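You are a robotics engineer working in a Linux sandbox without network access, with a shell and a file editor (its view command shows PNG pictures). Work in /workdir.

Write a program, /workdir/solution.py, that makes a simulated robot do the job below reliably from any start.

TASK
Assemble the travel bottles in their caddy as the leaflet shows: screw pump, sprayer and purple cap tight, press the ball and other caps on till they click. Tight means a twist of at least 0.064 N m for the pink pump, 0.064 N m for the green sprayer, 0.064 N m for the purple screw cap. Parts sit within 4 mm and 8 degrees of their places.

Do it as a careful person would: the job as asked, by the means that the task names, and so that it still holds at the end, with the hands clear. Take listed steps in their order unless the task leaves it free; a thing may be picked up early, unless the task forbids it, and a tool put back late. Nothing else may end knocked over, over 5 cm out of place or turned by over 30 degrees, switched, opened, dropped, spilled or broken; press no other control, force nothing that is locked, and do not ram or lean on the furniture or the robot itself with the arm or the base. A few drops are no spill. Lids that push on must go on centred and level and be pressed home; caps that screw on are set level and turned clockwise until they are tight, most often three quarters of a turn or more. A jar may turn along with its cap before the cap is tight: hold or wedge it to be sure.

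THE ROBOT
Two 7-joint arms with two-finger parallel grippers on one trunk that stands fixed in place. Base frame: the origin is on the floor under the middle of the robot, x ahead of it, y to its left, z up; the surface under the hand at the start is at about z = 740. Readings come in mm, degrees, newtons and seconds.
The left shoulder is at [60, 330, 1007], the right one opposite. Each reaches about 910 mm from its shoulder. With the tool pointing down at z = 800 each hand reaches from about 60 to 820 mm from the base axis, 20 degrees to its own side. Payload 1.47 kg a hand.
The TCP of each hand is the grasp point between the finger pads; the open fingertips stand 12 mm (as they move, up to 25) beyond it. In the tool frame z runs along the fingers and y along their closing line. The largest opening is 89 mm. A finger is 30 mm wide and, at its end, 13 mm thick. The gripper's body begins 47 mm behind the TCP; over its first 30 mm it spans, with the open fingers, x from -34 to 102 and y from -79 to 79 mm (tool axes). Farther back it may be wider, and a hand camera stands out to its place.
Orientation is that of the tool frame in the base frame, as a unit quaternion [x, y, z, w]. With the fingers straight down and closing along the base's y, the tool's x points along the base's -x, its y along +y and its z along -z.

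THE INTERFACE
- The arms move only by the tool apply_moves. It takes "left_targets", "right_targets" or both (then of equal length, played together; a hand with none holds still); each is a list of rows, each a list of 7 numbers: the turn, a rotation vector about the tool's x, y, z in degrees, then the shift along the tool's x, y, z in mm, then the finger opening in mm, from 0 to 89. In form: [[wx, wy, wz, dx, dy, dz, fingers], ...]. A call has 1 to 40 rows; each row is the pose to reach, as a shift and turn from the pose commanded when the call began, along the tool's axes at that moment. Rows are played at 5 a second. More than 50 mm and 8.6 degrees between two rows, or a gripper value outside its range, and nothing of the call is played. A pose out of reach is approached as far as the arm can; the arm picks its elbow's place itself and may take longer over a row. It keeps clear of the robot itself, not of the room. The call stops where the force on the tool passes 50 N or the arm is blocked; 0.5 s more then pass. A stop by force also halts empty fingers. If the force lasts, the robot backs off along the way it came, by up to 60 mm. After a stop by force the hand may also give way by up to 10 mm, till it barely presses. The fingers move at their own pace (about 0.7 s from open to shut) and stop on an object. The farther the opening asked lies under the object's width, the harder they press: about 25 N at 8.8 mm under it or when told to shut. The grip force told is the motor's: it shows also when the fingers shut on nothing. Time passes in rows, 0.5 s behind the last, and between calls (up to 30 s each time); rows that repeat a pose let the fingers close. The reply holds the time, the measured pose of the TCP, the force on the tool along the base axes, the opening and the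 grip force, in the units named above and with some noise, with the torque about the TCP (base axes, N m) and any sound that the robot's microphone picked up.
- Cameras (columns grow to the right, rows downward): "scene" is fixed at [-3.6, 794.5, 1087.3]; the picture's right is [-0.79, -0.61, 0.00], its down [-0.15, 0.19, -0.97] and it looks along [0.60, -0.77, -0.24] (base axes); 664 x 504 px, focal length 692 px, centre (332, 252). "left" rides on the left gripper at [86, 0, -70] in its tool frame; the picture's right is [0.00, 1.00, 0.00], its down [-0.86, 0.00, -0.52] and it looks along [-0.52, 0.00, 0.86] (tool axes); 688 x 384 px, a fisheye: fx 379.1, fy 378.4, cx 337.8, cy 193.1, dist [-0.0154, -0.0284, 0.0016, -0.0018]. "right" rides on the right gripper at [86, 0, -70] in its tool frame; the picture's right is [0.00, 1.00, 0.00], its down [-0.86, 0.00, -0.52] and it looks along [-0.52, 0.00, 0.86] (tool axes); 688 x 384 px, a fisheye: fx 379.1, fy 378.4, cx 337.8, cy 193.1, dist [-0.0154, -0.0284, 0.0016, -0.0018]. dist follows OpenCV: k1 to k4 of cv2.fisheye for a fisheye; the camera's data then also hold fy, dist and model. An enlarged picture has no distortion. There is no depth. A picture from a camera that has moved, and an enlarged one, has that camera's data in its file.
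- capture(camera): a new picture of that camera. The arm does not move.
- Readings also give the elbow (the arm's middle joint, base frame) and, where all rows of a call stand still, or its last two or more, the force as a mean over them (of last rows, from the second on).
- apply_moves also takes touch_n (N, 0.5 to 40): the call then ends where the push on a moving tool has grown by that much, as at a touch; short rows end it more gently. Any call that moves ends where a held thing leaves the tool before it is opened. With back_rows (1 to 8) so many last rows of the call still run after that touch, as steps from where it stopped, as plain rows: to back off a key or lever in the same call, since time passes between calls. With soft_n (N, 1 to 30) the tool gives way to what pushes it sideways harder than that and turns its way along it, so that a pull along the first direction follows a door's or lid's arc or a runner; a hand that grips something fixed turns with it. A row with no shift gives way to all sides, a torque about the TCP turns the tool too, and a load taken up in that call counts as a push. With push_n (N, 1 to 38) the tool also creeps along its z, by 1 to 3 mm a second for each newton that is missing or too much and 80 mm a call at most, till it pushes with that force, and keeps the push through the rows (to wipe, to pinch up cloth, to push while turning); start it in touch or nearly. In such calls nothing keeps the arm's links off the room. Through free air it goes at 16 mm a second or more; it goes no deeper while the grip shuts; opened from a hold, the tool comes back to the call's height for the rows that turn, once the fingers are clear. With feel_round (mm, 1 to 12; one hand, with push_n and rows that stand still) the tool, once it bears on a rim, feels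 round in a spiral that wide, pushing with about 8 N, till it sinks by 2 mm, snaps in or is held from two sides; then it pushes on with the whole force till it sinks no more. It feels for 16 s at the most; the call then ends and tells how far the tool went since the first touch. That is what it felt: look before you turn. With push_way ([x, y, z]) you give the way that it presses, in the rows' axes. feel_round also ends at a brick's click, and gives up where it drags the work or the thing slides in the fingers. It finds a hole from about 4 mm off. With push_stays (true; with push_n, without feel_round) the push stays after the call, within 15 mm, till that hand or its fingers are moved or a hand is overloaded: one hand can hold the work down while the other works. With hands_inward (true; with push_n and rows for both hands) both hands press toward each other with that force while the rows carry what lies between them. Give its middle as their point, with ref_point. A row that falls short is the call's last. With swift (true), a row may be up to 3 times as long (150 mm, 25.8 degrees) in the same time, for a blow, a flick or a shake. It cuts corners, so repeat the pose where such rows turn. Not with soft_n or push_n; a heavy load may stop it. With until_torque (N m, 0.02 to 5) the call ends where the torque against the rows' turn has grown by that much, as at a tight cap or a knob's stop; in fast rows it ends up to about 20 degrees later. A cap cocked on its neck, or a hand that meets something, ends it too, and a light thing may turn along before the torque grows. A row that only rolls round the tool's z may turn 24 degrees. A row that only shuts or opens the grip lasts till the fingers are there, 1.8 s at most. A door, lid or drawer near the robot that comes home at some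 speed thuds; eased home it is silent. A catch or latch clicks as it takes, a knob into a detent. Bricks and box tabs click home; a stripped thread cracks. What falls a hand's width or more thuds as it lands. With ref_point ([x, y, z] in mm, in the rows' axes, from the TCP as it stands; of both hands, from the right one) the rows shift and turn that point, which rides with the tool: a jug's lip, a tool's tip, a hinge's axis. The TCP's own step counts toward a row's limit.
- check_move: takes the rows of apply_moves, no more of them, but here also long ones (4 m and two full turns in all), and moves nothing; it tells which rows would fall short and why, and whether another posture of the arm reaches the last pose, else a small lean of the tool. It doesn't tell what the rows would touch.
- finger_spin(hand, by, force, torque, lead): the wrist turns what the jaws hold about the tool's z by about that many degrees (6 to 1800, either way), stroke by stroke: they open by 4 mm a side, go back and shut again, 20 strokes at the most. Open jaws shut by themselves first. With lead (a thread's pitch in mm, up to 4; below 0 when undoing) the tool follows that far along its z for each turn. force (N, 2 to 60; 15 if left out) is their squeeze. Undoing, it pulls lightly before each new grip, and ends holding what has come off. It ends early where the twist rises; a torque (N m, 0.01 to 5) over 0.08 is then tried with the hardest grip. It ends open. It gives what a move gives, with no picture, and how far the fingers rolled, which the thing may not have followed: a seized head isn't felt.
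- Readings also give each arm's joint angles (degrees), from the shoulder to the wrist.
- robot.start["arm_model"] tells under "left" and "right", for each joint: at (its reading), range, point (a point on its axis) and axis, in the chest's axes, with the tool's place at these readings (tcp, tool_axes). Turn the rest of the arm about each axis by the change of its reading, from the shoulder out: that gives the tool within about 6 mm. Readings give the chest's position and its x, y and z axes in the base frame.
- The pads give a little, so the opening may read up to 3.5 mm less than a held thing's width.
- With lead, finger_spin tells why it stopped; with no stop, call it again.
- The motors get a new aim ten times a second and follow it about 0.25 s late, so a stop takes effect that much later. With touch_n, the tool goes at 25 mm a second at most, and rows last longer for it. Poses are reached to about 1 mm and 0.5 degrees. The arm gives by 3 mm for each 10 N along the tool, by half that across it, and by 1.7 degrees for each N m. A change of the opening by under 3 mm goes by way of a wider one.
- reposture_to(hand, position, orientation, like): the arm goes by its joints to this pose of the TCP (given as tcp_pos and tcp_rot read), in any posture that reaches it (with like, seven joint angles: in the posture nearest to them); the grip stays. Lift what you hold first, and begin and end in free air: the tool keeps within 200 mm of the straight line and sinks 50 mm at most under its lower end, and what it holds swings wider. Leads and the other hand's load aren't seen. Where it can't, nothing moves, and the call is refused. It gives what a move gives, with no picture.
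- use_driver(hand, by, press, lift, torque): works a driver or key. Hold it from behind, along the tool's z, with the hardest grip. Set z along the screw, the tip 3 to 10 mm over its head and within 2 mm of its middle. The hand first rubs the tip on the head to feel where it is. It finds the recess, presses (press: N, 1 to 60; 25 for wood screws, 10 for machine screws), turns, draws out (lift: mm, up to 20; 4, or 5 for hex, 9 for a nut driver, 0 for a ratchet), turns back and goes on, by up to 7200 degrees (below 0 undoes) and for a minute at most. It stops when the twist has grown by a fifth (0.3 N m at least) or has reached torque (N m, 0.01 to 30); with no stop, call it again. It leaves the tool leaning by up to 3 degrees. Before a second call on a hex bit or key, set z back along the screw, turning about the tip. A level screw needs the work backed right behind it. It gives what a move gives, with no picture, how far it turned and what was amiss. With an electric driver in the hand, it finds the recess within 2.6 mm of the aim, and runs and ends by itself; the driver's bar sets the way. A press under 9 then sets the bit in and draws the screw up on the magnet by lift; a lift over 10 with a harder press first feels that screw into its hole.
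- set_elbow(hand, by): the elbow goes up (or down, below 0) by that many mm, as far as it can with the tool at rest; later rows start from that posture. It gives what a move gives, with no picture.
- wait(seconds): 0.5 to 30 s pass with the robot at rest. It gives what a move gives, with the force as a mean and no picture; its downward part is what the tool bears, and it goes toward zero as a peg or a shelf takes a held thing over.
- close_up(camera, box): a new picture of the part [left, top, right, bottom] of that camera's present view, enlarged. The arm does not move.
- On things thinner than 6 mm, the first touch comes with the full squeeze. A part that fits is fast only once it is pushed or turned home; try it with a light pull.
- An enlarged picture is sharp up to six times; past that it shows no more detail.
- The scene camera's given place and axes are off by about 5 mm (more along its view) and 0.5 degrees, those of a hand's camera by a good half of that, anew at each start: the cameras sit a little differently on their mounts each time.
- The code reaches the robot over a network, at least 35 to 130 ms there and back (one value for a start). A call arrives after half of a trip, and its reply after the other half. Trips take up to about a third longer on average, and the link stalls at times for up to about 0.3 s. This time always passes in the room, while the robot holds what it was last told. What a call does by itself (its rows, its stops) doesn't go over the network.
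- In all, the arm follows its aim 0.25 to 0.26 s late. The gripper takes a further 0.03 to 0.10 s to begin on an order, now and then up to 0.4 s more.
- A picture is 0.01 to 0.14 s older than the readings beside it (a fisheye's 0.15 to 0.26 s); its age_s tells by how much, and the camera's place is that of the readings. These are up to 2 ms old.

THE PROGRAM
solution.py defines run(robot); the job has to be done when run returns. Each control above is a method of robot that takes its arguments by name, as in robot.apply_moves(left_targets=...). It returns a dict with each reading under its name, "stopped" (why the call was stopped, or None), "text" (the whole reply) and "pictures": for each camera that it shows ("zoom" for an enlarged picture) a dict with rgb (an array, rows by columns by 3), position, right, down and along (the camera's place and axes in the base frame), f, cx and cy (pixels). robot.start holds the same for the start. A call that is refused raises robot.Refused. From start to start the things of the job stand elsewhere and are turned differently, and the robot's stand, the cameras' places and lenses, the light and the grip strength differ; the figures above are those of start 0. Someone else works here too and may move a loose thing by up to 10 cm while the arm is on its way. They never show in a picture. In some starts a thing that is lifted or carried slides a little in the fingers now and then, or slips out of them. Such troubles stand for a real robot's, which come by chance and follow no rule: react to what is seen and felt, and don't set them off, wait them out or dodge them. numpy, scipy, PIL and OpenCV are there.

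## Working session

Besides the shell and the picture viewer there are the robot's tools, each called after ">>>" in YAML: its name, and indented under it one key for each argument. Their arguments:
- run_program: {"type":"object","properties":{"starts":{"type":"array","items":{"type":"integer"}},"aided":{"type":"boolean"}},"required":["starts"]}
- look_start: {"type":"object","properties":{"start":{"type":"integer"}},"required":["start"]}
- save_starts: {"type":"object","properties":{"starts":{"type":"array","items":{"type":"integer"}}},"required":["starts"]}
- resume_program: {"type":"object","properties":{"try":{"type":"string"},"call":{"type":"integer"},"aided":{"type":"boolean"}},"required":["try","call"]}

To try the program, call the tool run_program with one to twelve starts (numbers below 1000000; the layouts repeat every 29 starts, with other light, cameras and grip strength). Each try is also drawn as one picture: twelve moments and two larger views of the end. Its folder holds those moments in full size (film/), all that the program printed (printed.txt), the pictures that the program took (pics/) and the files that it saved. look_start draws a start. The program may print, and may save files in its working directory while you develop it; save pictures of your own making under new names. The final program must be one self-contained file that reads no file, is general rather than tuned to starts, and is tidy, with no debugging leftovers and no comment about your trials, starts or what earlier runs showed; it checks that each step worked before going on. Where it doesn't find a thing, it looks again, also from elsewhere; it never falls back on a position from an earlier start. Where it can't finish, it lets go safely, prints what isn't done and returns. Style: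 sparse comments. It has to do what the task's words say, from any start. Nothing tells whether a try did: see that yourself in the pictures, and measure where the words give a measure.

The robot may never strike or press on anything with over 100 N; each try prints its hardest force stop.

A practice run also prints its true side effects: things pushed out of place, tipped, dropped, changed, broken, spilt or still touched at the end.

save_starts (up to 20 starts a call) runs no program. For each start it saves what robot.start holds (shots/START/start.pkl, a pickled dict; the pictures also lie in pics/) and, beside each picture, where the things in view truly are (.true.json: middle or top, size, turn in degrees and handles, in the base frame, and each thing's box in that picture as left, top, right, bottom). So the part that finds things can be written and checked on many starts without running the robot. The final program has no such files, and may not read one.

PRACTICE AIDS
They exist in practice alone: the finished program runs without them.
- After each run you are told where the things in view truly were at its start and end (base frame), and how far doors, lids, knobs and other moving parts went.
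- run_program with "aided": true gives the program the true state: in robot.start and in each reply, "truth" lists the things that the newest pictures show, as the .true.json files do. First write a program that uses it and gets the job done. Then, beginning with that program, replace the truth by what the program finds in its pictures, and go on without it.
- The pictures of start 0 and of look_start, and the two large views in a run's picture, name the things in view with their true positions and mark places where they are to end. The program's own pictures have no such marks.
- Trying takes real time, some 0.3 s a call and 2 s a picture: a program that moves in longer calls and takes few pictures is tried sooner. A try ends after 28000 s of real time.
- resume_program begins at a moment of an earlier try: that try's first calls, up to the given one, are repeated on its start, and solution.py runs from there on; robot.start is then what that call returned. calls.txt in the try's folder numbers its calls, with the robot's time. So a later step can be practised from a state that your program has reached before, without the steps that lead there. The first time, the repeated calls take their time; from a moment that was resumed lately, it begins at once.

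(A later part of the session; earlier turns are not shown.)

>>> run_program:
  starts: [341,342,343,344,345,346,348,349,350,351,352,353]

```text
start 341: the program ran to its end; ended at 1202 s after 1000 calls; force stops 0; side effects: none; picture: runs/045_start341/film.png
truly, at the start (base frame, mm): white bottle caddy middle [458.0, 79.0, 762.0], turned -92.0 degrees; pink travel bottle middle [632.0, 252.0, 786.0], turned -60.0 degrees; green travel bottle middle [376.0, 94.0, 786.0], turned 75.0 degrees; purple travel bottle middle [365.0, 325.0, 786.0], turned 37.0 degrees; pink pump middle [666.0, 187.0, 754.0], turned -165.0 degrees; pink bottle cap middle [350.0, 5.0, 762.0], turned 132.0 degrees; green sprayer middle [528.0, 57.0, 761.0], turned 38.0 degrees; green bottle cap middle [491.0, 217.0, 761.0], turned -5.0 degrees; white roller ball middle [569.0, -10.0, 769.0], turned -92.0 degrees; purple screw cap middle [358.0, -148.0, 763.0], turned -81.0 degrees; blue felt board middle [488.0, 78.0, 744.0], turned -92.0 degrees; wooden pump rack middle [566.0, -86.0, 780.0], turned -92.0 degrees
truly, at the end (base frame, mm): white bottle caddy middle [469.0, 74.0, 762.0], turned -93.0 degrees; pink travel bottle middle [472.0, 134.0, 790.0], turned -82.0 degrees; green travel bottle middle [469.0, 75.0, 790.0], turned 61.0 degrees; purple travel bottle middle [466.0, 15.0, 790.0], turned -19.0 degrees; pink pump middle [472.0, 134.0, 810.0], turned 36.0 degrees; pink bottle cap middle [472.0, 134.0, 847.0], turned 170.0 degrees; green sprayer middle [469.0, 75.0, 809.0], turned -8.0 degrees; green bottle cap middle [469.0, 75.0, 846.0], turned -21.0 degrees; white roller ball middle [466.0, 15.0, 832.0], turned -100.0 degrees; purple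 screw cap middle [466.0, 15.0, 832.0], turned -108.0 degrees; folded lilac t-shirt middle [519.0, -434.0, 769.0], turned -89.0 degrees; lilac t-shirt middle [598.0, 548.0, 788.0]; white washing basket middle [575.0, 540.0, 785.0], turned 180.0 degrees; folded lilac t-shirt middle [536.0, -429.0, 749.0], turned -91.0 degrees
Setback: the pink pump has slipped.
Setback: the pink pump is not where it was.
Setback: the pink pump is not where it was.
All parts are in place and fast.

start 342: the program ran to its end; ended at 1065 s after 834 calls; force stops 0; side effects: none; picture: runs/045_start342/film.png
truly, at the start (base frame, mm): white bottle caddy middle [307.0, 226.0, 762.0], turned -18.0 degrees; pink travel bottle middle [501.0, 274.0, 786.0], turned -134.0 degrees; green travel bottle middle [588.0, 98.0, 757.0], turned 97.0 degrees; purple travel bottle middle [493.0, 160.0, 786.0], turned 73.0 degrees; pink pump middle [430.0, 142.0, 761.0], turned 32.0 degrees; pink bottle cap middle [297.0, -75.0, 762.0], turned -13.0 degrees; green sprayer middle [309.0, 51.0, 761.0], turned -132.0 degrees; green bottle cap middle [433.0, 84.0, 761.0], turned -12.0 degrees; white roller ball middle [483.0, 25.0, 769.0], turned -88.0 degrees; purple screw cap middle [368.0, -98.0, 763.0], turned 63.0 degrees; lilac t-shirt middle [497.0, 598.0, 788.0]; wooden pump rack middle [486.0, -51.0, 780.0], turned -88.0 degrees; white washing basket middle [475.0, 590.0, 785.0], turned -180.0 degrees; blue felt board middle [394.0, 106.0, 744.0], turned -88.0 degrees; folded lilac t-shirt middle [419.0, -384.0, 769.0], turned -89.0 degrees; travel bottle leaflet middle [724.0, 92.0, 873.0], turned -92.0 degrees
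truly, at the end (base frame, mm): white bottle caddy middle [327.0, 226.0, 762.0], turned -19.0 degrees; pink travel bottle middle [270.0, 246.0, 790.0], turned -154.0 degrees; green travel bottle middle [326.0, 226.0, 790.0], turned -35.0 degrees; purple travel bottle middle [382.0, 206.0, 790.0], turned 70.0 degrees; pink pump middle [270.0, 246.0, 810.0], turned -148.0 degrees; pink bottle cap middle [270.0, 246.0, 847.0], turned 41.0 degrees; green sprayer middle [326.0, 226.0, 809.0], turned -101.0 degrees; green bottle cap middle [326.0, 226.0, 846.0], turned 5.0 degrees; white roller ball middle [382.0, 206.0, 832.0], turned -61.0 degrees; purple screw cap middle [382.0, 206.0, 832.0], turned 109.0 degrees; lilac t-shirt middle [497.0, 598.0, 788.0]; white washing basket middle [475.0, 590.0, 785.0], turned -180.0 degrees; folded lilac t-shirt middle [419.0, -384.0, 769.0], turned -89.0 degrees; folded lilac t-shirt middle [436.0, -379.0, 749.0], turned -91.0 degrees
All parts are in place and fast.

start 343: the program ran to its end; ended at 992 s after 792 calls; force stops 0; side effects: none; picture: runs/045_start343/film.png
truly, at the start (base frame, mm): white bottle caddy middle [515.0, -9.0, 762.0], turned 98.0 degrees; pink travel bottle middle [700.0, -20.0, 786.0], turned 0.0 degrees; green travel bottle middle [659.0, 105.0, 786.0], turned 112.0 degrees; purple travel bottle middle [627.0, 20.0, 786.0], turned 107.0 degrees; pink pump middle [756.0, -140.0, 752.0], turned 86.0 degrees; pink bottle cap middle [549.0, -300.0, 762.0], turned -113.0 degrees; green sprayer middle [458.0, -237.0, 766.0], turned -115.0 degrees; green bottle cap middle [598.0, -365.0, 761.0], turned 37.0 degrees; white roller ball middle [670.0, -175.0, 769.0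], turned -90.0 degrees; purple screw cap middle [430.0, -79.0, 755.0], turned -20.0 degrees; blue felt board middle [585.0, -90.0, 744.0], turned -90.0 degrees; wooden pump rack middle [670.0, -250.0, 780.0], turned -90.0 degrees; white washing basket middle [675.0, 390.0, 785.0], turned -180.0 degrees; lilac t-shirt middle [697.0, 398.0, 788.0]
truly, at the end (base frame, mm): white bottle caddy middle [527.0, -3.0, 762.0], turned 98.0 degrees; pink travel bottle middle [535.0, -62.0, 790.0], turned 0.0 degrees; green travel bottle middle [526.0, -3.0, 790.0], turned 90.0 degrees; purple travel bottle middle [519.0, 57.0, 790.0], turned 88.0 degrees; pink pump middle [535.0, -62.0, 810.0], turned 120.0 degrees; pink bottle cap middle [535.0, -62.0, 847.0], turned -114.0 degrees; green sprayer middle [526.0, -3.0, 809.0], turned 91.0 degrees; green bottle cap middle [526.0, -3.0, 846.0], turned 60.0 degrees; purple screw cap middle [519.0, 57.0, 832.0], turned -1.0 degrees; lilac t-shirt middle [697.0, 398.0, 788.0]; white washing basket middle [675.0, 390.0, 785.0], turned -180.0 degrees; folded lilac t-shirt middle [619.0, -584.0, 769.0], turned -89.0 degrees
Setback: the pink cap is not where it was.
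All parts are in place and fast.

start 344: the program ran to its end; ended at 1006 s after 791 calls; force stops 0; side effects: none; picture: runs/045_start344/film.png
truly, at the start (base frame, mm): white bottle caddy middle [656.0, 20.0, 762.0], turned 175.0 degrees; pink travel bottle middle [473.0, 237.0, 786.0], turned -129.0 degrees; green travel bottle middle [582.0, 174.0, 786.0], turned -142.0 degrees; purple travel bottle middle [639.0, 242.0, 786.0], turned -53.0 degrees; pink pump middle [591.0, 95.0, 762.0], turned -174.0 degrees; pink bottle cap middle [496.0, -305.0, 762.0], turned -107.0 degrees; green sprayer middle [637.0, -227.0, 767.0], turned 95.0 degrees; green bottle cap middle [424.0, -261.0, 753.0], turned -97.0 degrees; white roller ball middle [680.0, -122.0, 769.0], turned -90.0 degrees; purple screw cap middle [761.0, -61.0, 752.0], turned 85.0 degrees; blue felt board middle [595.0, -37.0, 744.0], turned -90.0 degrees; white washing basket middle [675.0, 440.0, 785.0], turned -180.0 degrees
truly, at the end (base frame, mm): white bottle caddy middle [636.0, 43.0, 762.0], turned 175.0 degrees; pink travel bottle middle [696.0, 39.0, 790.0], turned -172.0 degrees; green travel bottle middle [637.0, 44.0, 790.0], turned -151.0 degrees; purple travel bottle middle [576.0, 49.0, 790.0], turned -81.0 degrees; pink pump middle [696.0, 39.0, 810.0], turned 150.0 degrees; pink bottle cap middle [696.0, 39.0, 847.0], turned -80.0 degrees; green sprayer middle [637.0, 44.0, 809.0], turned 166.0 degrees; green bottle cap middle [637.0, 44.0, 846.0], turned -34.0 degrees; white roller ball middle [576.0, 49.0, 832.0], turned -124.0 degrees; purple screw cap middle [576.0, 49.0, 832.0], turned 38.0 degrees; folded lilac t-shirt middle [619.0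, -534.0, 769.0], turned -89.0 degrees; white washing basket middle [675.0, 440.0, 785.0], turned -180.0 degrees; lilac t-shirt middle [697.0, 448.0, 788.0]
All parts are in place and fast.

start 345: the program ran to its end; ended at 872 s after 705 calls; force stops 0; side effects: none; picture: runs/045_start345/film.png
truly, at the start (base frame, mm): white bottle caddy middle [513.0, 257.0, 762.0], turned -171.0 degrees; pink travel bottle middle [453.0, 171.0, 786.0], turned -75.0 degrees; green travel bottle middle [640.0, 164.0, 786.0], turned 52.0 degrees; purple travel bottle middle [447.0, -42.0, 786.0], turned 156.0 degrees; pink pump middle [549.0, -19.0, 761.0], turned 165.0 degrees; pink bottle cap middle [546.0, -91.0, 762.0], turned 75.0 degrees; green sprayer middle [540.0, -141.0, 761.0], turned 21.0 degrees; green bottle cap middle [579.0, 100.0, 761.0], turned -25.0 degrees; white roller ball middle [629.0, 18.0, 769.0], turned -92.0 degrees; purple screw cap middle [379.0, -42.0, 753.0], turned 82.0 degrees; blue felt board middle [546.0, 105.0, 744.0], turned -92.0 degrees; wooden pump rack middle [627.0, -57.0, 780.0], turned -92.0 degrees; travel bottle leaflet middle [842.0, 163.0, 873.0], turned -97.0 degrees
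truly, at the end (base frame, mm): white bottle caddy middle [530.0, 256.0, 762.0], turned -171.0 degrees; pink travel bottle middle [589.0, 265.0, 790.0], turned -66.0 degrees; green travel bottle middle [530.0, 256.0, 790.0], turned 50.0 degrees; purple travel bottle middle [470.0, 247.0, 790.0], turned -171.0 degrees; pink pump middle [589.0, 265.0, 810.0], turned -175.0 degrees; pink bottle cap middle [589.0, 265.0, 847.0], turned 95.0 degrees; green sprayer middle [530.0, 256.0, 809.0], turned -108.0 degrees; green bottle cap middle [530.0, 256.0, 846.0], turned -25.0 degrees; white roller ball middle [470.0, 247.0, 832.0], turned -43.0 degrees; purple screw cap middle [470.0, 247.0, 832.0], turned -7.0 degrees; white washing basket middle [625.0, 590.0, 785.0], turned -180.0 degrees; lilac t-shirt middle [647.0, 598.0, 788.0]; folded lilac t-shirt middle [569.0, -384.0, 769.0], turned -89.0 degrees
All parts are in place and fast.

start 346: the program ran to its end; ended at 987 s after 757 calls; force stops 0; side effects: none; picture: runs/045_start346/film.png
truly, at the start (base frame, mm): white bottle caddy middle [344.0, 134.0, 762.0], turned -18.0 degrees; pink travel bottle middle [507.0, 151.0, 786.0], turned 79.0 degrees; green travel bottle middle [457.0, 314.0, 786.0], turned 142.0 degrees; purple travel bottle middle [419.0, 244.0, 786.0], turned 147.0 degrees; pink pump middle [390.0, -93.0, 761.0], turned -125.0 degrees; pink bottle cap middle [268.0, 52.0, 762.0], turned 95.0 degrees; green sprayer middle [524.0, -230.0, 758.0], turned 83.0 degrees; green bottle cap middle [561.0, 110.0, 753.0], turned -95.0 degrees; white roller ball middle [476.0, -19.0, 769.0], turned -93.0 degrees; purple screw cap middle [304.0, -16.0, 763.0], turned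 -166.0 degrees; wooden pump rack middle [473.0, -94.0, 780.0], turned -93.0 degrees; blue felt board middle [396.0, 70.0, 744.0], turned -93.0 degrees; travel bottle leaflet middle [721.0, -20.0, 873.0], turned -85.0 degrees; folded lilac t-shirt middle [419.0, -434.0, 769.0], turned -89.0 degrees; folded lilac t-shirt middle [436.0, -429.0, 749.0], turned -91.0 degrees
truly, at the end (base frame, mm): white bottle caddy middle [350.0, 130.0, 762.0], turned -19.0 degrees; pink travel bottle middle [292.0, 149.0, 790.0], turned 90.0 degrees; green travel bottle middle [349.0, 131.0, 790.0], turned 107.0 degrees; purple travel bottle middle [406.0, 111.0, 790.0], turned 127.0 degrees; pink pump middle [292.0, 149.0, 810.0], turned -142.0 degrees; pink bottle cap middle [292.0, 149.0, 847.0], turned 157.0 degrees; green sprayer middle [349.0, 131.0, 809.0], turned 129.0 degrees; green bottle cap middle [349.0, 131.0, 846.0], turned 105.0 degrees; white roller ball middle [406.0, 111.0, 832.0], turned -72.0 degrees; purple screw cap middle [406.0, 111.0, 832.0], turned -137.0 degrees; lilac t-shirt middle [498.0, 548.0, 788.0]; white washing basket middle [475.0, 540.0, 785.0], turned 180.0 degrees; folded lilac t-shirt middle [419.0, -434.0, 769.0], turned -89.0 degrees; folded lilac t-shirt middle [436.0, -429.0, 749.0], turned -91.0 degrees
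All parts are in place and fast.

start 348: the program ran to its end; ended at 893 s after 719 calls; force stops 0; side effects: none; picture: runs/045_start348/film.png
truly, at the start (base frame, mm): white bottle caddy middle [445.0, 234.0, 762.0], turned -1.0 degrees; pink travel bottle middle [592.0, 357.0, 786.0], turned -120.0 degrees; green travel bottle middle [703.0, 154.0, 759.0], turned 91.0 degrees; purple travel bottle middle [410.0, 18.0, 786.0], turned -157.0 degrees; pink pump middle [406.0, 147.0, 762.0], turned 6.0 degrees; pink bottle cap middle [410.0, 82.0, 762.0], turned 64.0 degrees; green sprayer middle [533.0, -2.0, 760.0], turned -67.0 degrees; green bottle cap middle [556.0, 135.0, 761.0], turned -71.0 degrees; white roller ball middle [604.0, 52.0, 769.0], turned -94.0 degrees; purple screw cap middle [617.0, 186.0, 763.0], turned -42.0 degrees; blue felt board middle [524.0, 142.0, 744.0], turned -94.0 degrees; wooden pump rack middle [599.0, -23.0, 780.0], turned -94.0 degrees; white washing basket middle [625.0, 590.0, 785.0], turned 180.0 degrees; lilac t-shirt middle [648.0, 598.0, 788.0]
truly, at the end (base frame, mm): white bottle caddy middle [474.0, 232.0, 762.0], turned -1.0 degrees; pink travel bottle middle [414.0, 233.0, 790.0], turned -143.0 degrees; green travel bottle middle [474.0, 232.0, 790.0], turned 136.0 degrees; purple travel bottle middle [533.0, 230.0, 790.0], turned -132.0 degrees; pink pump middle [414.0, 233.0, 810.0], turned -154.0 degrees; pink bottle cap middle [414.0, 233.0, 847.0], turned 70.0 degrees; green sprayer middle [474.0, 232.0, 809.0], turned 69.0 degrees; green bottle cap middle [474.0, 232.0, 846.0], turned -78.0 degrees; white roller ball middle [533.0, 230.0, 832.0], turned -54.0 degrees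; purple screw cap middle [533.0, 230.0, 832.0], turned -29.0 degrees; white washing basket middle [625.0, 590.0, 785.0], turned 180.0 degrees; lilac t-shirt middle [648.0, 598.0, 788.0]; folded lilac t-shirt middle [569.0, -384.0, 769.0], turned -89.0 degrees
All parts are in place and fast.

start 349: the program ran to its end; ended at 872 s after 709 calls; force stops 0; side effects: none; picture: runs/045_start349/film.png
truly, at the start (base frame, mm): white bottle caddy middle [455.0, 60.0, 762.0], turned -90.0 degrees; pink travel bottle middle [447.0, 377.0, 778.0], turned -173.0 degrees; green travel bottle middle [370.0, 189.0, 786.0], turned -76.0 degrees; purple travel bottle middle [318.0, -24.0, 778.0], turned -149.0 degrees; pink pump middle [486.0, -220.0, 761.0], turned -170.0 degrees; pink bottle cap middle [359.0, 130.0, 762.0], turned -20.0 degrees; green sprayer middle [558.0, 117.0, 761.0], turned -2.0 degrees; green bottle cap middle [581.0, 172.0, 761.0], turned 60.0 degrees; white roller ball middle [570.0, -25.0, 769.0], turned -90.0 degrees; purple screw cap middle [618.0, 26.0, 763.0], turned 155.0 degrees; wooden pump rack middle [570.0, -101.0, 780.0], turned -90.0 degrees; blue felt board middle [485.0, 60.0, 744.0], turned -90.0 degrees; lilac t-shirt middle [598.0, 548.0, 788.0]; white washing basket middle [575.0, 540.0, 785.0], turned 180.0 degrees; folded lilac t-shirt middle [519.0, -434.0, 769.0], turned -89.0 degrees; folded lilac t-shirt middle [536.0, -429.0, 749.0], turned -91.0 degrees
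truly, at the end (base frame, mm): white bottle caddy middle [465.0, 60.0, 762.0], turned -90.0 degrees; pink travel bottle middle [465.0, 120.0, 790.0], turned 103.0 degrees; green travel bottle middle [465.0, 59.0, 790.0], turned -95.0 degrees; purple travel bottle middle [464.0, -1.0, 790.0], turned -156.0 degrees; pink pump middle [465.0, 120.0, 810.0], turned -164.0 degrees; pink bottle cap middle [465.0, 120.0, 847.0], turned -44.0 degrees; green sprayer middle [465.0, 59.0, 809.0], turned -173.0 degrees; green bottle cap middle [465.0, 59.0, 846.0], turned 43.0 degrees; white roller ball middle [464.0, -1.0, 832.0], turned -85.0 degrees; purple screw cap middle [464.0, -1.0, 832.0], turned 94.0 degrees; lilac t-shirt middle [598.0, 548.0, 788.0]; white washing basket middle [575.0, 540.0, 785.0], turned 180.0 degrees; folded lilac t-shirt middle [519.0, -434.0, 769.0], turned -89.0 degrees; folded lilac t-shirt middle [536.0, -429.0, 749.0], turned -91.0 degrees
All parts are in place and fast.

start 350: the program ran to its end; ended at 877 s after 708 calls; force stops 0; side effects: none; picture: runs/045_start350/film.png
truly, at the start (base frame, mm): white bottle caddy middle [472.0, 387.0, 762.0], turned 17.0 degrees; pink travel bottle middle [266.0, 236.0, 786.0], turned 15.0 degrees; green travel bottle middle [456.0, 184.0, 786.0], turned 100.0 degrees; purple travel bottle middle [324.0, 53.0, 786.0], turned -103.0 degrees; pink pump middle [298.0, -74.0, 761.0], turned 102.0 degrees; pink bottle cap middle [448.0, 101.0, 762.0], turned 14.0 degrees; green sprayer middle [287.0, -46.0, 766.0], turned -140.0 degrees; green bottle cap middle [214.0, 24.0, 753.0], turned -110.0 degrees; white roller ball middle [475.0, 42.0, 769.0], turned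 -91.0 degrees; purple screw cap middle [384.0, 133.0, 763.0], turned 88.0 degrees; wooden pump rack middle [473.0, -34.0, 780.0], turned -91.0 degrees; blue felt board middle [391.0, 128.0, 744.0], turned -91.0 degrees; travel bottle leaflet middle [716.0, 130.0, 873.0], turned -91.0 degrees; lilac t-shirt middle [497.0, 598.0, 788.0]; white washing basket middle [475.0, 590.0, 785.0], turned -180.0 degrees; folded lilac t-shirt middle [419.0, -384.0, 769.0], turned -89.0 degrees
truly, at the end (base frame, mm): white bottle caddy middle [482.0, 381.0, 762.0], turned 11.0 degrees; pink travel bottle middle [423.0, 370.0, 790.0], turned 33.0 degrees; green travel bottle middle [482.0, 382.0, 790.0], turned 117.0 degrees; purple travel bottle middle [540.0, 393.0, 790.0], turned -54.0 degrees; pink pump middle [423.0, 370.0, 810.0], turned 148.0 degrees; pink bottle cap middle [423.0, 370.0, 847.0], turned 79.0 degrees; green sprayer middle [482.0, 382.0, 809.0], turned 89.0 degrees; green bottle cap middle [482.0, 382.0, 846.0], turned -24.0 degrees; white roller ball middle [540.0, 393.0, 832.0], turned -38.0 degrees; purple screw cap middle [540.0, 393.0, 832.0], turned 123.0 degrees; lilac t-shirt middle [497.0, 598.0, 788.0]; white washing basket middle [475.0, 590.0, 785.0], turned -180.0 degrees; folded lilac t-shirt middle [419.0, -384.0, 769.0], turned -89.0 degrees; folded lilac t-shirt middle [436.0, -379.0, 749.0], turned -91.0 degrees
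All parts are in place and fast.

start 351: the program ran to its end; ended at 957 s after 801 calls; force stops 0; side effects: none; picture: runs/045_start351/film.png
truly, at the start (base frame, mm): white bottle caddy middle [356.0, -64.0, 762.0], turned -101.0 degrees; pink travel bottle middle [667.0, 166.0, 757.0], turned 88.0 degrees; green travel bottle middle [518.0, 315.0, 778.0], turned -157.0 degrees; purple travel bottle middle [662.0, -16.0, 778.0], turned 171.0 degrees; pink pump middle [627.0, -15.0, 765.0], turned 71.0 degrees; pink bottle cap middle [325.0, 97.0, 754.0], turned 67.0 degrees; green sprayer middle [645.0, 101.0, 758.0], turned -11.0 degrees; green bottle cap middle [488.0, -269.0, 761.0], turned 166.0 degrees; white roller ball middle [570.0, -75.0, 769.0], turned -90.0 degrees; purple screw cap middle [331.0, -228.0, 755.0], turned -168.0 degrees; wooden pump rack middle [570.0, -150.0, 780.0], turned -90.0 degrees; blue felt board middle [485.0, 10.0, 744.0], turned -90.0 degrees; lilac t-shirt middle [597.0, 498.0, 788.0]; white washing basket middle [575.0, 490.0, 785.0], turned -180.0 degrees; folded lilac t-shirt middle [519.0, -484.0, 769.0], turned -89.0 degrees; folded lilac t-shirt middle [536.0, -479.0, 749.0], turned -91.0 degrees
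truly, at the end (base frame, mm): white bottle caddy middle [378.0, -60.0, 762.0], turned -100.0 degrees; pink travel bottle middle [388.0, -1.0, 790.0], turned 51.0 degrees; green travel bottle middle [378.0, -60.0, 790.0], turned -153.0 degrees; purple travel bottle middle [366.0, -119.0, 790.0], turned -169.0 degrees; pink pump middle [388.0, -1.0, 810.0], turned 9.0 degrees; pink bottle cap middle [388.0, -1.0, 847.0], turned 63.0 degrees; green sprayer middle [378.0, -60.0, 809.0], turned 2.0 degrees; green bottle cap middle [378.0, -60.0, 846.0], turned -161.0 degrees; white roller ball middle [366.0, -119.0, 832.0], turned -99.0 degrees; purple screw cap middle [366.0, -119.0, 832.0], turned 171.0 degrees; lilac t-shirt middle [597.0, 498.0, 788.0]; white washing basket middle [575.0, 490.0, 785.0], turned -180.0 degrees; folded lilac t-shirt middle [519.0, -484.0, 769.0], turned -89.0 degrees; folded lilac t-shirt middle [536.0, -479.0, 749.0], turned -91.0 degrees
All parts are in place and fast.

start 352: the program ran to its end; ended at 843 s after 666 calls; force stops 0; side effects: none; picture: runs/045_start352/film.png
truly, at the start (base frame, mm): white bottle caddy middle [508.0, 2.0, 762.0], turned -85.0 degrees; pink travel bottle middle [562.0, 248.0, 786.0], turned 48.0 degrees; green travel bottle middle [647.0, 289.0, 786.0], turned -43.0 degrees; purple travel bottle middle [695.0, 196.0, 778.0], turned 27.0 degrees; pink pump middle [388.0, 119.0, 761.0], turned -175.0 degrees; pink bottle cap middle [637.0, 135.0, 762.0], turned 126.0 degrees; green sprayer middle [425.0, 38.0, 761.0], turned -129.0 degrees; green bottle cap middle [381.0, -94.0, 761.0], turned -118.0 degrees; white roller ball middle [597.0, -16.0, 769.0],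 turned -92.0 degrees; purple screw cap middle [418.0, -32.0, 763.0], turned 164.0 degrees; wooden pump rack middle [595.0, -92.0, 780.0], turned -92.0 degrees; blue felt board middle [515.0, 72.0, 744.0], turned -92.0 degrees; lilac t-shirt middle [647.0, 548.0, 788.0]; white washing basket middle [625.0, 540.0, 785.0], turned -180.0 degrees; folded lilac t-shirt middle [569.0, -434.0, 769.0], turned -89.0 degrees; folded lilac t-shirt middle [586.0, -429.0, 749.0], turned -91.0 degrees
truly, at the end (base frame, mm): white bottle caddy middle [517.0, 3.0, 762.0], turned -84.0 degrees; pink travel bottle middle [511.0, 63.0, 790.0], turned 23.0 degrees; green travel bottle middle [518.0, 3.0, 790.0], turned -89.0 degrees; purple travel bottle middle [523.0, -57.0, 790.0], turned 25.0 degrees; pink pump middle [511.0, 63.0, 810.0], turned -50.0 degrees; pink bottle cap middle [511.0, 63.0, 847.0], turned 85.0 degrees; green sprayer middle [518.0, 3.0, 809.0], turned -160.0 degrees; green bottle cap middle [518.0, 3.0, 846.0], turned -102.0 degrees; white roller ball middle [523.0, -57.0, 832.0], turned -73.0 degrees; purple screw cap middle [523.0, -57.0, 832.0], turned 119.0 degrees; folded lilac t-shirt middle [569.0, -434.0, 769.0], turned -89.0 degrees; white washing basket middle [625.0, 540.0, 785.0], turned -180.0 degrees; lilac t-shirt middle [647.0, 548.0, 788.0]
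All parts are in place and fast.

start 353: the program ran to its end; ended at 985 s after 817 calls; force stops 0; side effects: none; picture: runs/045_start353/film.png
truly, at the start (base frame, mm): white bottle caddy middle [466.0, -82.0, 762.0], turned -92.0 degrees; pink travel bottle middle [599.0, 13.0, 786.0], turned -96.0 degrees; green travel bottle middle [412.0, 165.0, 786.0], turned 141.0 degrees; purple travel bottle middle [376.0, -158.0, 786.0], turned 163.0 degrees; pink pump middle [537.0, -257.0, 761.0], turned -176.0 degrees; pink bottle cap middle [310.0, -52.0, 754.0], turned 91.0 degrees; green sprayer middle [402.0, -69.0, 761.0], turned 131.0 degrees; green bottle cap middle [617.0, -61.0, 761.0], turned 11.0 degrees; white roller ball middle [578.0, -172.0, 769.0], turned -92.0 degrees; purple screw cap middle [405.0, -381.0, 752.0], turned 177.0 degrees; wooden pump rack middle [576.0, -247.0, 780.0], turned -92.0 degrees; blue felt board middle [496.0, -84.0, 744.0], turned -92.0 degrees; folded lilac t-shirt middle [519.0, -584.0, 769.0], turned -89.0 degrees; folded lilac t-shirt middle [536.0, -579.0, 749.0], turned -91.0 degrees; travel bottle leaflet middle [804.0, -125.0, 873.0], turned -82.0 degrees
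truly, at the end (base frame, mm): white bottle caddy middle [476.0, -80.0, 762.0], turned -91.0 degrees; pink travel bottle middle [477.0, -20.0, 790.0], turned -106.0 degrees; green travel bottle middle [477.0, -79.0, 790.0], turned 119.0 degrees; purple travel bottle middle [474.0, -141.0, 790.0], turned 168.0 degrees; pink pump middle [477.0, -20.0, 810.0], turned 151.0 degrees; pink bottle cap middle [477.0, -20.0, 847.0], turned 79.0 degrees; green sprayer middle [477.0, -79.0, 809.0], turned -18.0 degrees; green bottle cap middle [477.0, -79.0, 846.0], turned 2.0 degrees; white roller ball middle [474.0, -141.0, 832.0], turned -117.0 degrees; purple screw cap middle [474.0, -141.0, 832.0], turned 100.0 degrees; lilac t-shirt middle [597.0, 398.0, 788.0]; white washing basket middle [575.0, 390.0, 785.0], turned -180.0 degrees; folded lilac t-shirt middle [519.0, -584.0, 769.0], turned -89.0 degrees; folded lilac t-shirt middle [536.0, -579.0, 749.0], turned -91.0 degrees
Setback: the pink pump is not where it was.
All parts are in place and fast.
```

```bash
cd /workdir; cat dev/cat.py; ls runs/045_start343/pics | grep zoom | grep png | tail -40; cat runs/045_start343/printed.txt; cat runs/045_start341/printed.txt; ls runs/045_start343
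```

```text
import sys,cv2,numpy as np
def cat(out,files,cols=2,scale=1.0):
    ims=[cv2.imread(f) if isinstance(f,str) else f for f in files]
    if scale!=1: ims=[cv2.resize(i,None,fx=scale,fy=scale,interpolation=cv2.INTER_AREA if scale<1 else cv2.INTER_CUBIC) for i in ims]
    H=max(i.shape[0] for i in ims);W=max(i.shape[1] for i in ims)
    ims=[cv2.copyMakeBorder(i,0,H-i.shape[0],0,W-i.shape[1],0) for i in ims]
    while len(ims)%cols: ims.append(np.zeros_like(ims[0]))
    cv2.imwrite(out,np.vstack([np.hstack(ims[i:i+cols]) for i in range(0,len(ims),cols)]))
if __name__=='__main__':
    cat('/workdir/dev/v.png',sys.argv[3:],int(sys.argv[1]),float(sys.argv[2]))
535_zoom.png
551_zoom.png
563_zoom.png
567_zoom.png
572_zoom.png
578_zoom.png
582_zoom.png
586_zoom.png
600_zoom.png
616_zoom.png
620_zoom.png
634_zoom.png
637_zoom.png
647_zoom.png
650_zoom.png
662_zoom.png
665_zoom.png
678_zoom.png
681_zoom.png
689_zoom.png
693_zoom.png
700_zoom.png
704_zoom.png
708_zoom.png
722_zoom.png
730_zoom.png
735_zoom.png
739_zoom.png
745_zoom.png
749_zoom.png
753_zoom.png
794_zoom.png
798_zoom.png
804_zoom.png
808_zoom.png
812_zoom.png
826_zoom.png
836_zoom.png
840_zoom.png
844_zoom.png
Setback: the pink cap is not where it was.
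All parts are in place and fast.
Setback: the pink pump has slipped.
Setback: the pink pump is not where it was.
Setback: the pink pump is not where it was.
All parts are in place and fast.
calls.txt
film
film.png
pics
printed.txt
solution.py
```

View /workdir/runs/045_start343/film.png

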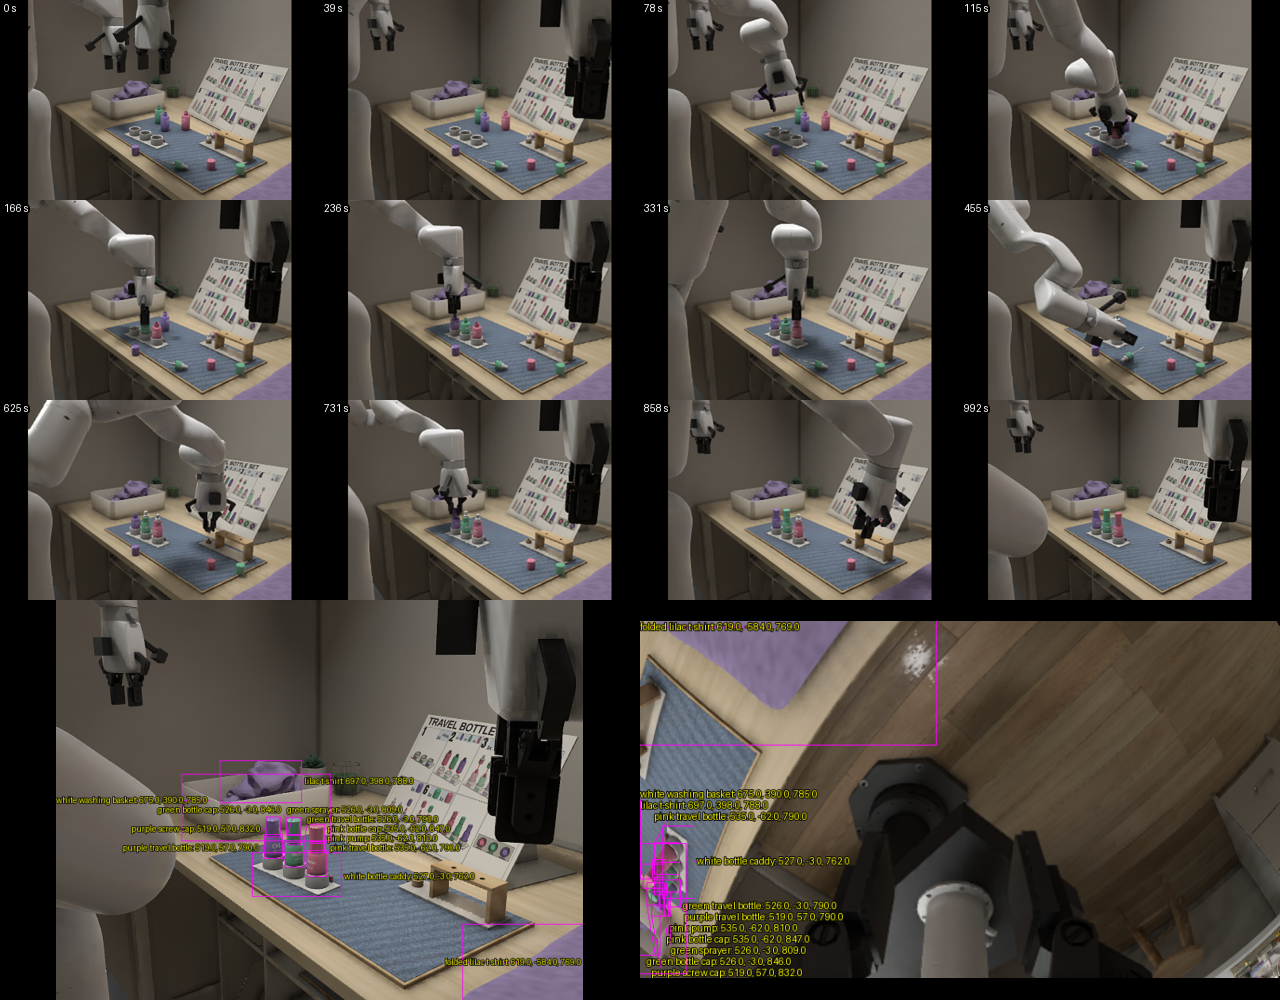

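```bash
cd /workdir/runs/045_start343; grep -n "close_up" calls.txt | awk -F'[ :]+' '{print}' | sed -n '1,200p' | awk 'NR>=40' | cut -c1-120 | head -50; python3 /workdir/dev/cat.py 5 0.35 $(for n in 535 551 563 567 572 578 582 586 600 616 620 634 637 647 650; do echo pics/${n}_zoom.png; done)
```

```text
324:324 404.4 s close_up
335:335 416.7 s close_up
348:348 437.9 s close_up
352:352 441.5 s close_up
358:358 447.1 s close_up
362:362 451.2 s close_up
366:366 456.3 s close_up
381:381 474.9 s close_up
398:398 502.2 s close_up
402:402 505.6 s close_up
416:416 525.4 s close_up
419:419 529.7 s close_up
434:434 549.2 s close_up
437:437 553.3 s close_up
447:447 567.5 s close_up
450:450 571.6 s close_up
462:462 586.2 s close_up
465:465 589.1 s close_up
470:470 596.8 s close_up
474:474 600.2 s close_up
480:480 607.0 s close_up
484:484 611.0 s close_up
488:488 615.5 s close_up
503:503 633.4 s close_up
515:515 649.6 s close_up
519:519 654.9 s close_up
523:523 658.2 s close_up
529:529 663.9 s close_up
533:533 667.2 s close_up
537:537 671.7 s close_up
551:551 686.5 s close_up
566:566 712.1 s close_up
570:570 716.1 s close_up
583:583 734.5 s close_up
586:586 738.7 s close_up
596:596 753.0 s close_up
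599:599 757.1 s close_up
610:610 772.3 s close_up
613:613 776.5 s close_up
626:626 791.8 s close_up
629:629 794.5 s close_up
637:637 804.8 s close_up
641:641 808.1 s close_up
647:647 814.6 s close_up
651:651 818.6 s close_up
655:655 823.4 s close_up
669:669 840.1 s close_up
677:677 854.3 s close_up
681:681 859.5 s close_up
685:685 862.8 s close_up
```

View /workdir/dev/v.png

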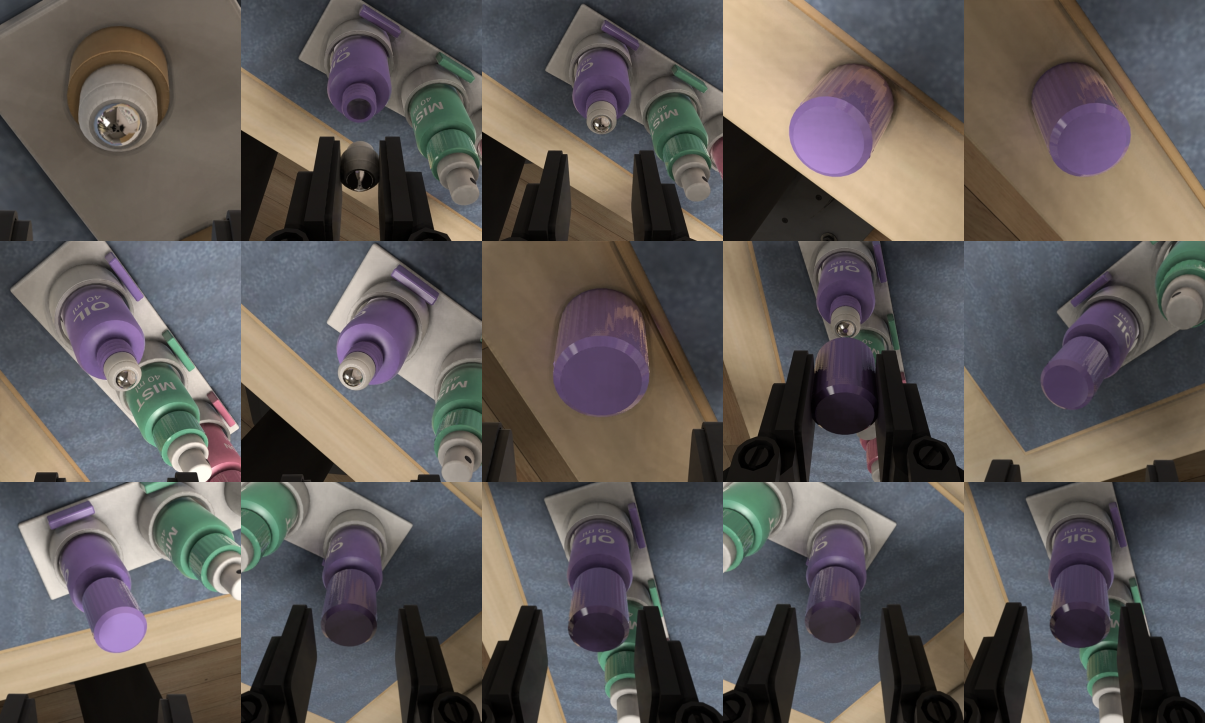

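View /workdir/runs/045_start341/film.png

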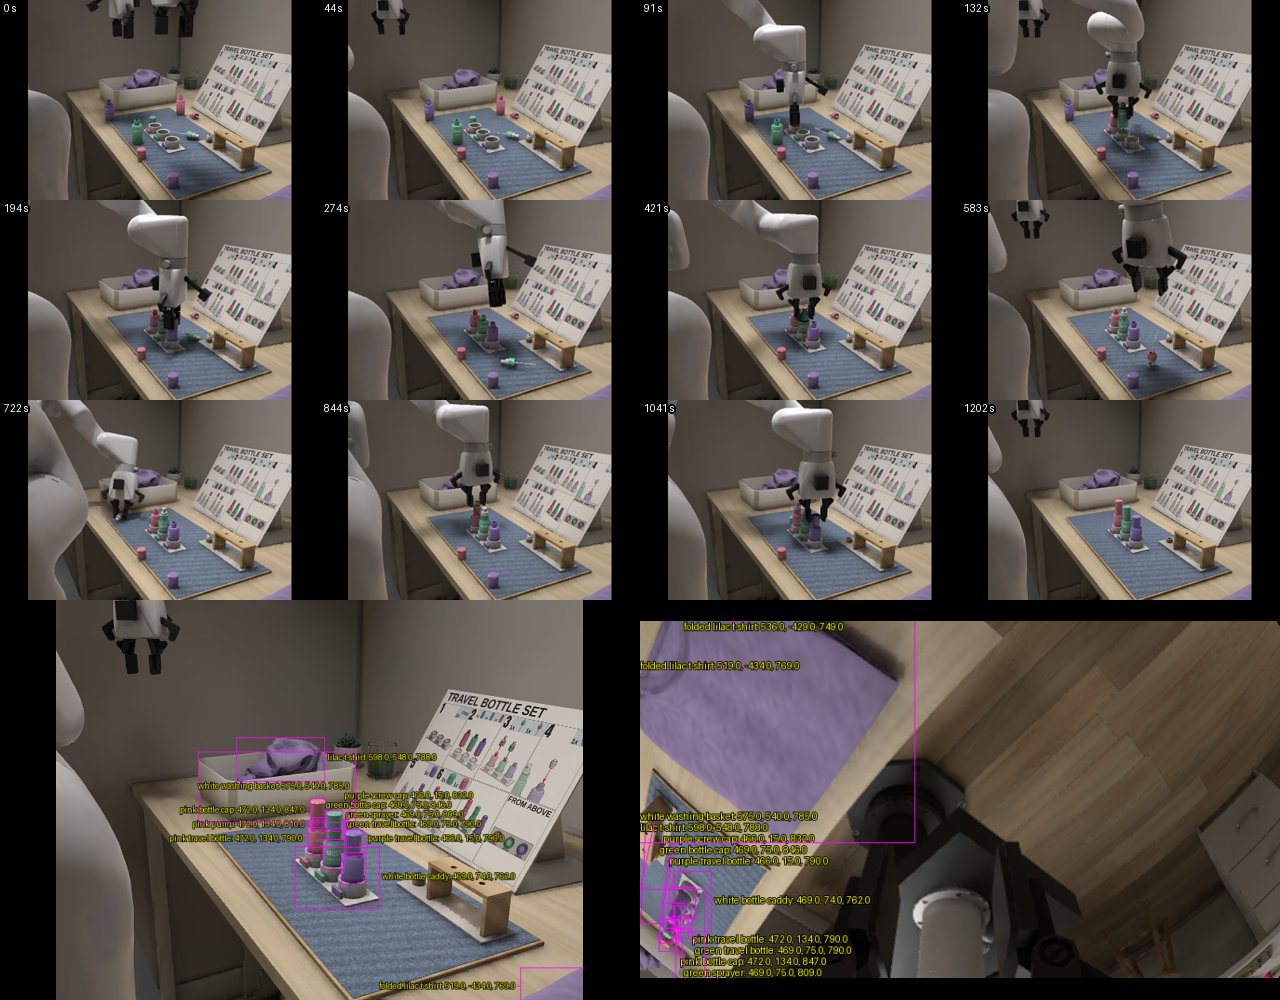

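```bash
cd /workdir; md5sum solution.py runs/045_start353/solution.py; grep -n -i -E "open\(|pickle|truth|imwrite|np\.save|np\.load|debug|TODO|start [0-9]|trial|earlier run" solution.py; grep -n "print(" solution.py; grep -n "^import\|^from" solution.py; grep -c "#" solution.py; python3 -m pyflakes solution.py 2>/dev/null | head; cp solution.py dev/final_v41.py; sed -n 1,30p solution.py; tail -75 solution.py
```

```text
cfdd86efe638fbb12821abebe58c090e  solution.py
cfdd86efe638fbb12821abebe58c090e  runs/045_start353/solution.py
1737:    def fetch(self, todo):
1740:        seen = [part for part in todo if part.p is not None]
1742:            self.current = todo[0]
1743:            raise Trouble(f'the {todo[0].name} is not in sight')
1921:    def advance(self, todo):
1924:        resting = [part for part in todo if part in self.scene.mounted]
1935:            self.fetch(todo)
1957:                print(f'Setback: {trouble}.')
1976:            print(f'Stopped: {trouble}.')
1978:    print(f'Not done: {", ".join(missing)}.' if missing else 'All parts are in place and fast.')
2:import collections
3:import copy
4:import functools
5:import itertools
7:import cv2
8:import numpy as np
9:from scipy import ndimage
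10:from scipy.optimize import least_squares
11:from scipy.spatial import ConvexHull
12:from scipy.spatial.transform import Rotation
14
"""Assembles the travel bottle set: bottles into the caddy, pump, sprayer, ball, screw cap, press caps."""
import collections
import copy
import functools
import itertools

import cv2
import numpy as np
from scipy import ndimage
from scipy.optimize import least_squares
from scipy.spatial import ConvexHull
from scipy.spatial.transform import Rotation

UP = np.array([0.0, 0.0, 1.0])
DOWN_TOOL = np.diag([-1.0, 1.0, -1.0])
LENS = np.array([86.0, 0.0, -70.0])
ARM_REACH = 636.0
TABLE = 740.0

# log(red / green) and log(blue / green), with white at zero
CHROMA = {'white': (0.0, 0.0), 'felt': (-0.11, 0.14), 'wood': (0.10, -0.16), 'pink': (0.44, 0.17),
          'green': (-0.42, -0.15), 'purple': (0.16, 0.40), 'lilac': (0.11, 0.26)}
LAYERS = [*CHROMA, 'dark', 'light', 'grey']
CUPS = {'pink': -59.5, 'green': 0.0, 'purple': 59.5}
HOLDER = (-75.5, 0.0, 11.0)
SLANTS = (0, 180, *(side * slant for slant in (20, 35, 43, 48, 55, 70, 80, 90, 100, 110, 135, 160) for side in (1, -1)))
# hand poses of a survey: x and y from the board's middle, z, the camera's bearing, the lean
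SURVEY = ((40, 220, 1030, -135, 0), (120, 150, 1070, 0, 30), (-120, 300, 1030, 0, 30), (-120, 220, 1070, 45, 15),
          (40, 220, 1070, 45, 0))
EASY_JOINTS = [-80.0, 25.0, 120.0, 115.0, -20.0, 80.0, 20.0]

    def let_go(self, arm, part, axle):
        arm.steer(np.array([*axle[:2], arm.pose()[0][2] + 1.0]))
        arm.grip(part.spread)
        arm.go(arm.aim_p + 30.0 * UP, step=15.0)

    # The whole job

    def withdraw(self):
        """After a setback: the hands let go of what they do not carry, and rise."""
        for arm in self.arms:
            if arm.part and not arm.carries() and arm.reading('width') < 2.5:
                arm.part = arm.load = None
            if not arm.part and arm.opening < arm.reading('width') + 1.0:
                arm.grip(min(max(arm.reading('width') + 10.0, 25.0), 89.0))
            self.rise(arm)

    def advance(self, todo):
        """Does the next thing towards having the parts of a step fast."""
        carrier = next((arm for arm in self.arms if arm.part), None)
        resting = [part for part in todo if part in self.scene.mounted]
        if carrier:
            self.shelve(carrier)
        elif self.unsure:
            survey = self.first_survey if self.scene.rack.p is None else self.survey
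            survey((0.0, -50.0, 50.0)[int(sum(self.setbacks.values())) % 3])
            if self.setbacks[self.scene.caddy] < PATIENCE - 2 and self.steady_caddy():
                self.steady_caddy()
        elif resting:
            self.fasten(resting[0])
        else:
            self.fetch(todo)

    def inspect(self):
        """A last look at the top of each bottle."""
        scene = self.scene
        points = scene.caddy.point(shell((-80, 80), (-20, 20), (0, 110), 200))
        views = self.examine(self.handiest(scene.caddy.p), scene.caddy, points + 40.0 * UP)
        for cup in CUPS:
            self.current = part = scene.stack(cup)[-1]
            self.finished.remove(part)
            if scene.check_mounted(views, part) > part.home + 3.0:
                raise Trouble(f'the {part.name} is not home')
            self.finished.append(part)

    def work(self):
        while max(self.setbacks.values(), default=0) < PATIENCE:
            steps = [[part for part in step if part not in self.finished] for step in self.scene.steps]
            try:
                if not any(steps):
                    return self.inspect()
                self.advance(next(filter(None, steps)))
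            except (Trouble, self.robot.Refused, ValueError) as trouble:
                print(f'Setback: {trouble}.')
                self.setbacks[self.current] += 1
                self.unsure = True
                self.withdraw()

    def leave(self):
        self.withdraw()
        for arm in self.arms if self.scene.rack.p is not None else ():
            if arm.part:
                self.shelve(arm)
            self.park(arm)


def run(robot):
    job = Job(robot)
    for task in (job.work, job.leave):
        try:
            task()
        except Exception as trouble:
            print(f'Stopped: {trouble}.')
    missing = [part.name for part in job.scene.parts if part not in job.finished]
    print(f'Not done: {", ".join(missing)}.' if missing else 'All parts are in place and fast.')
```

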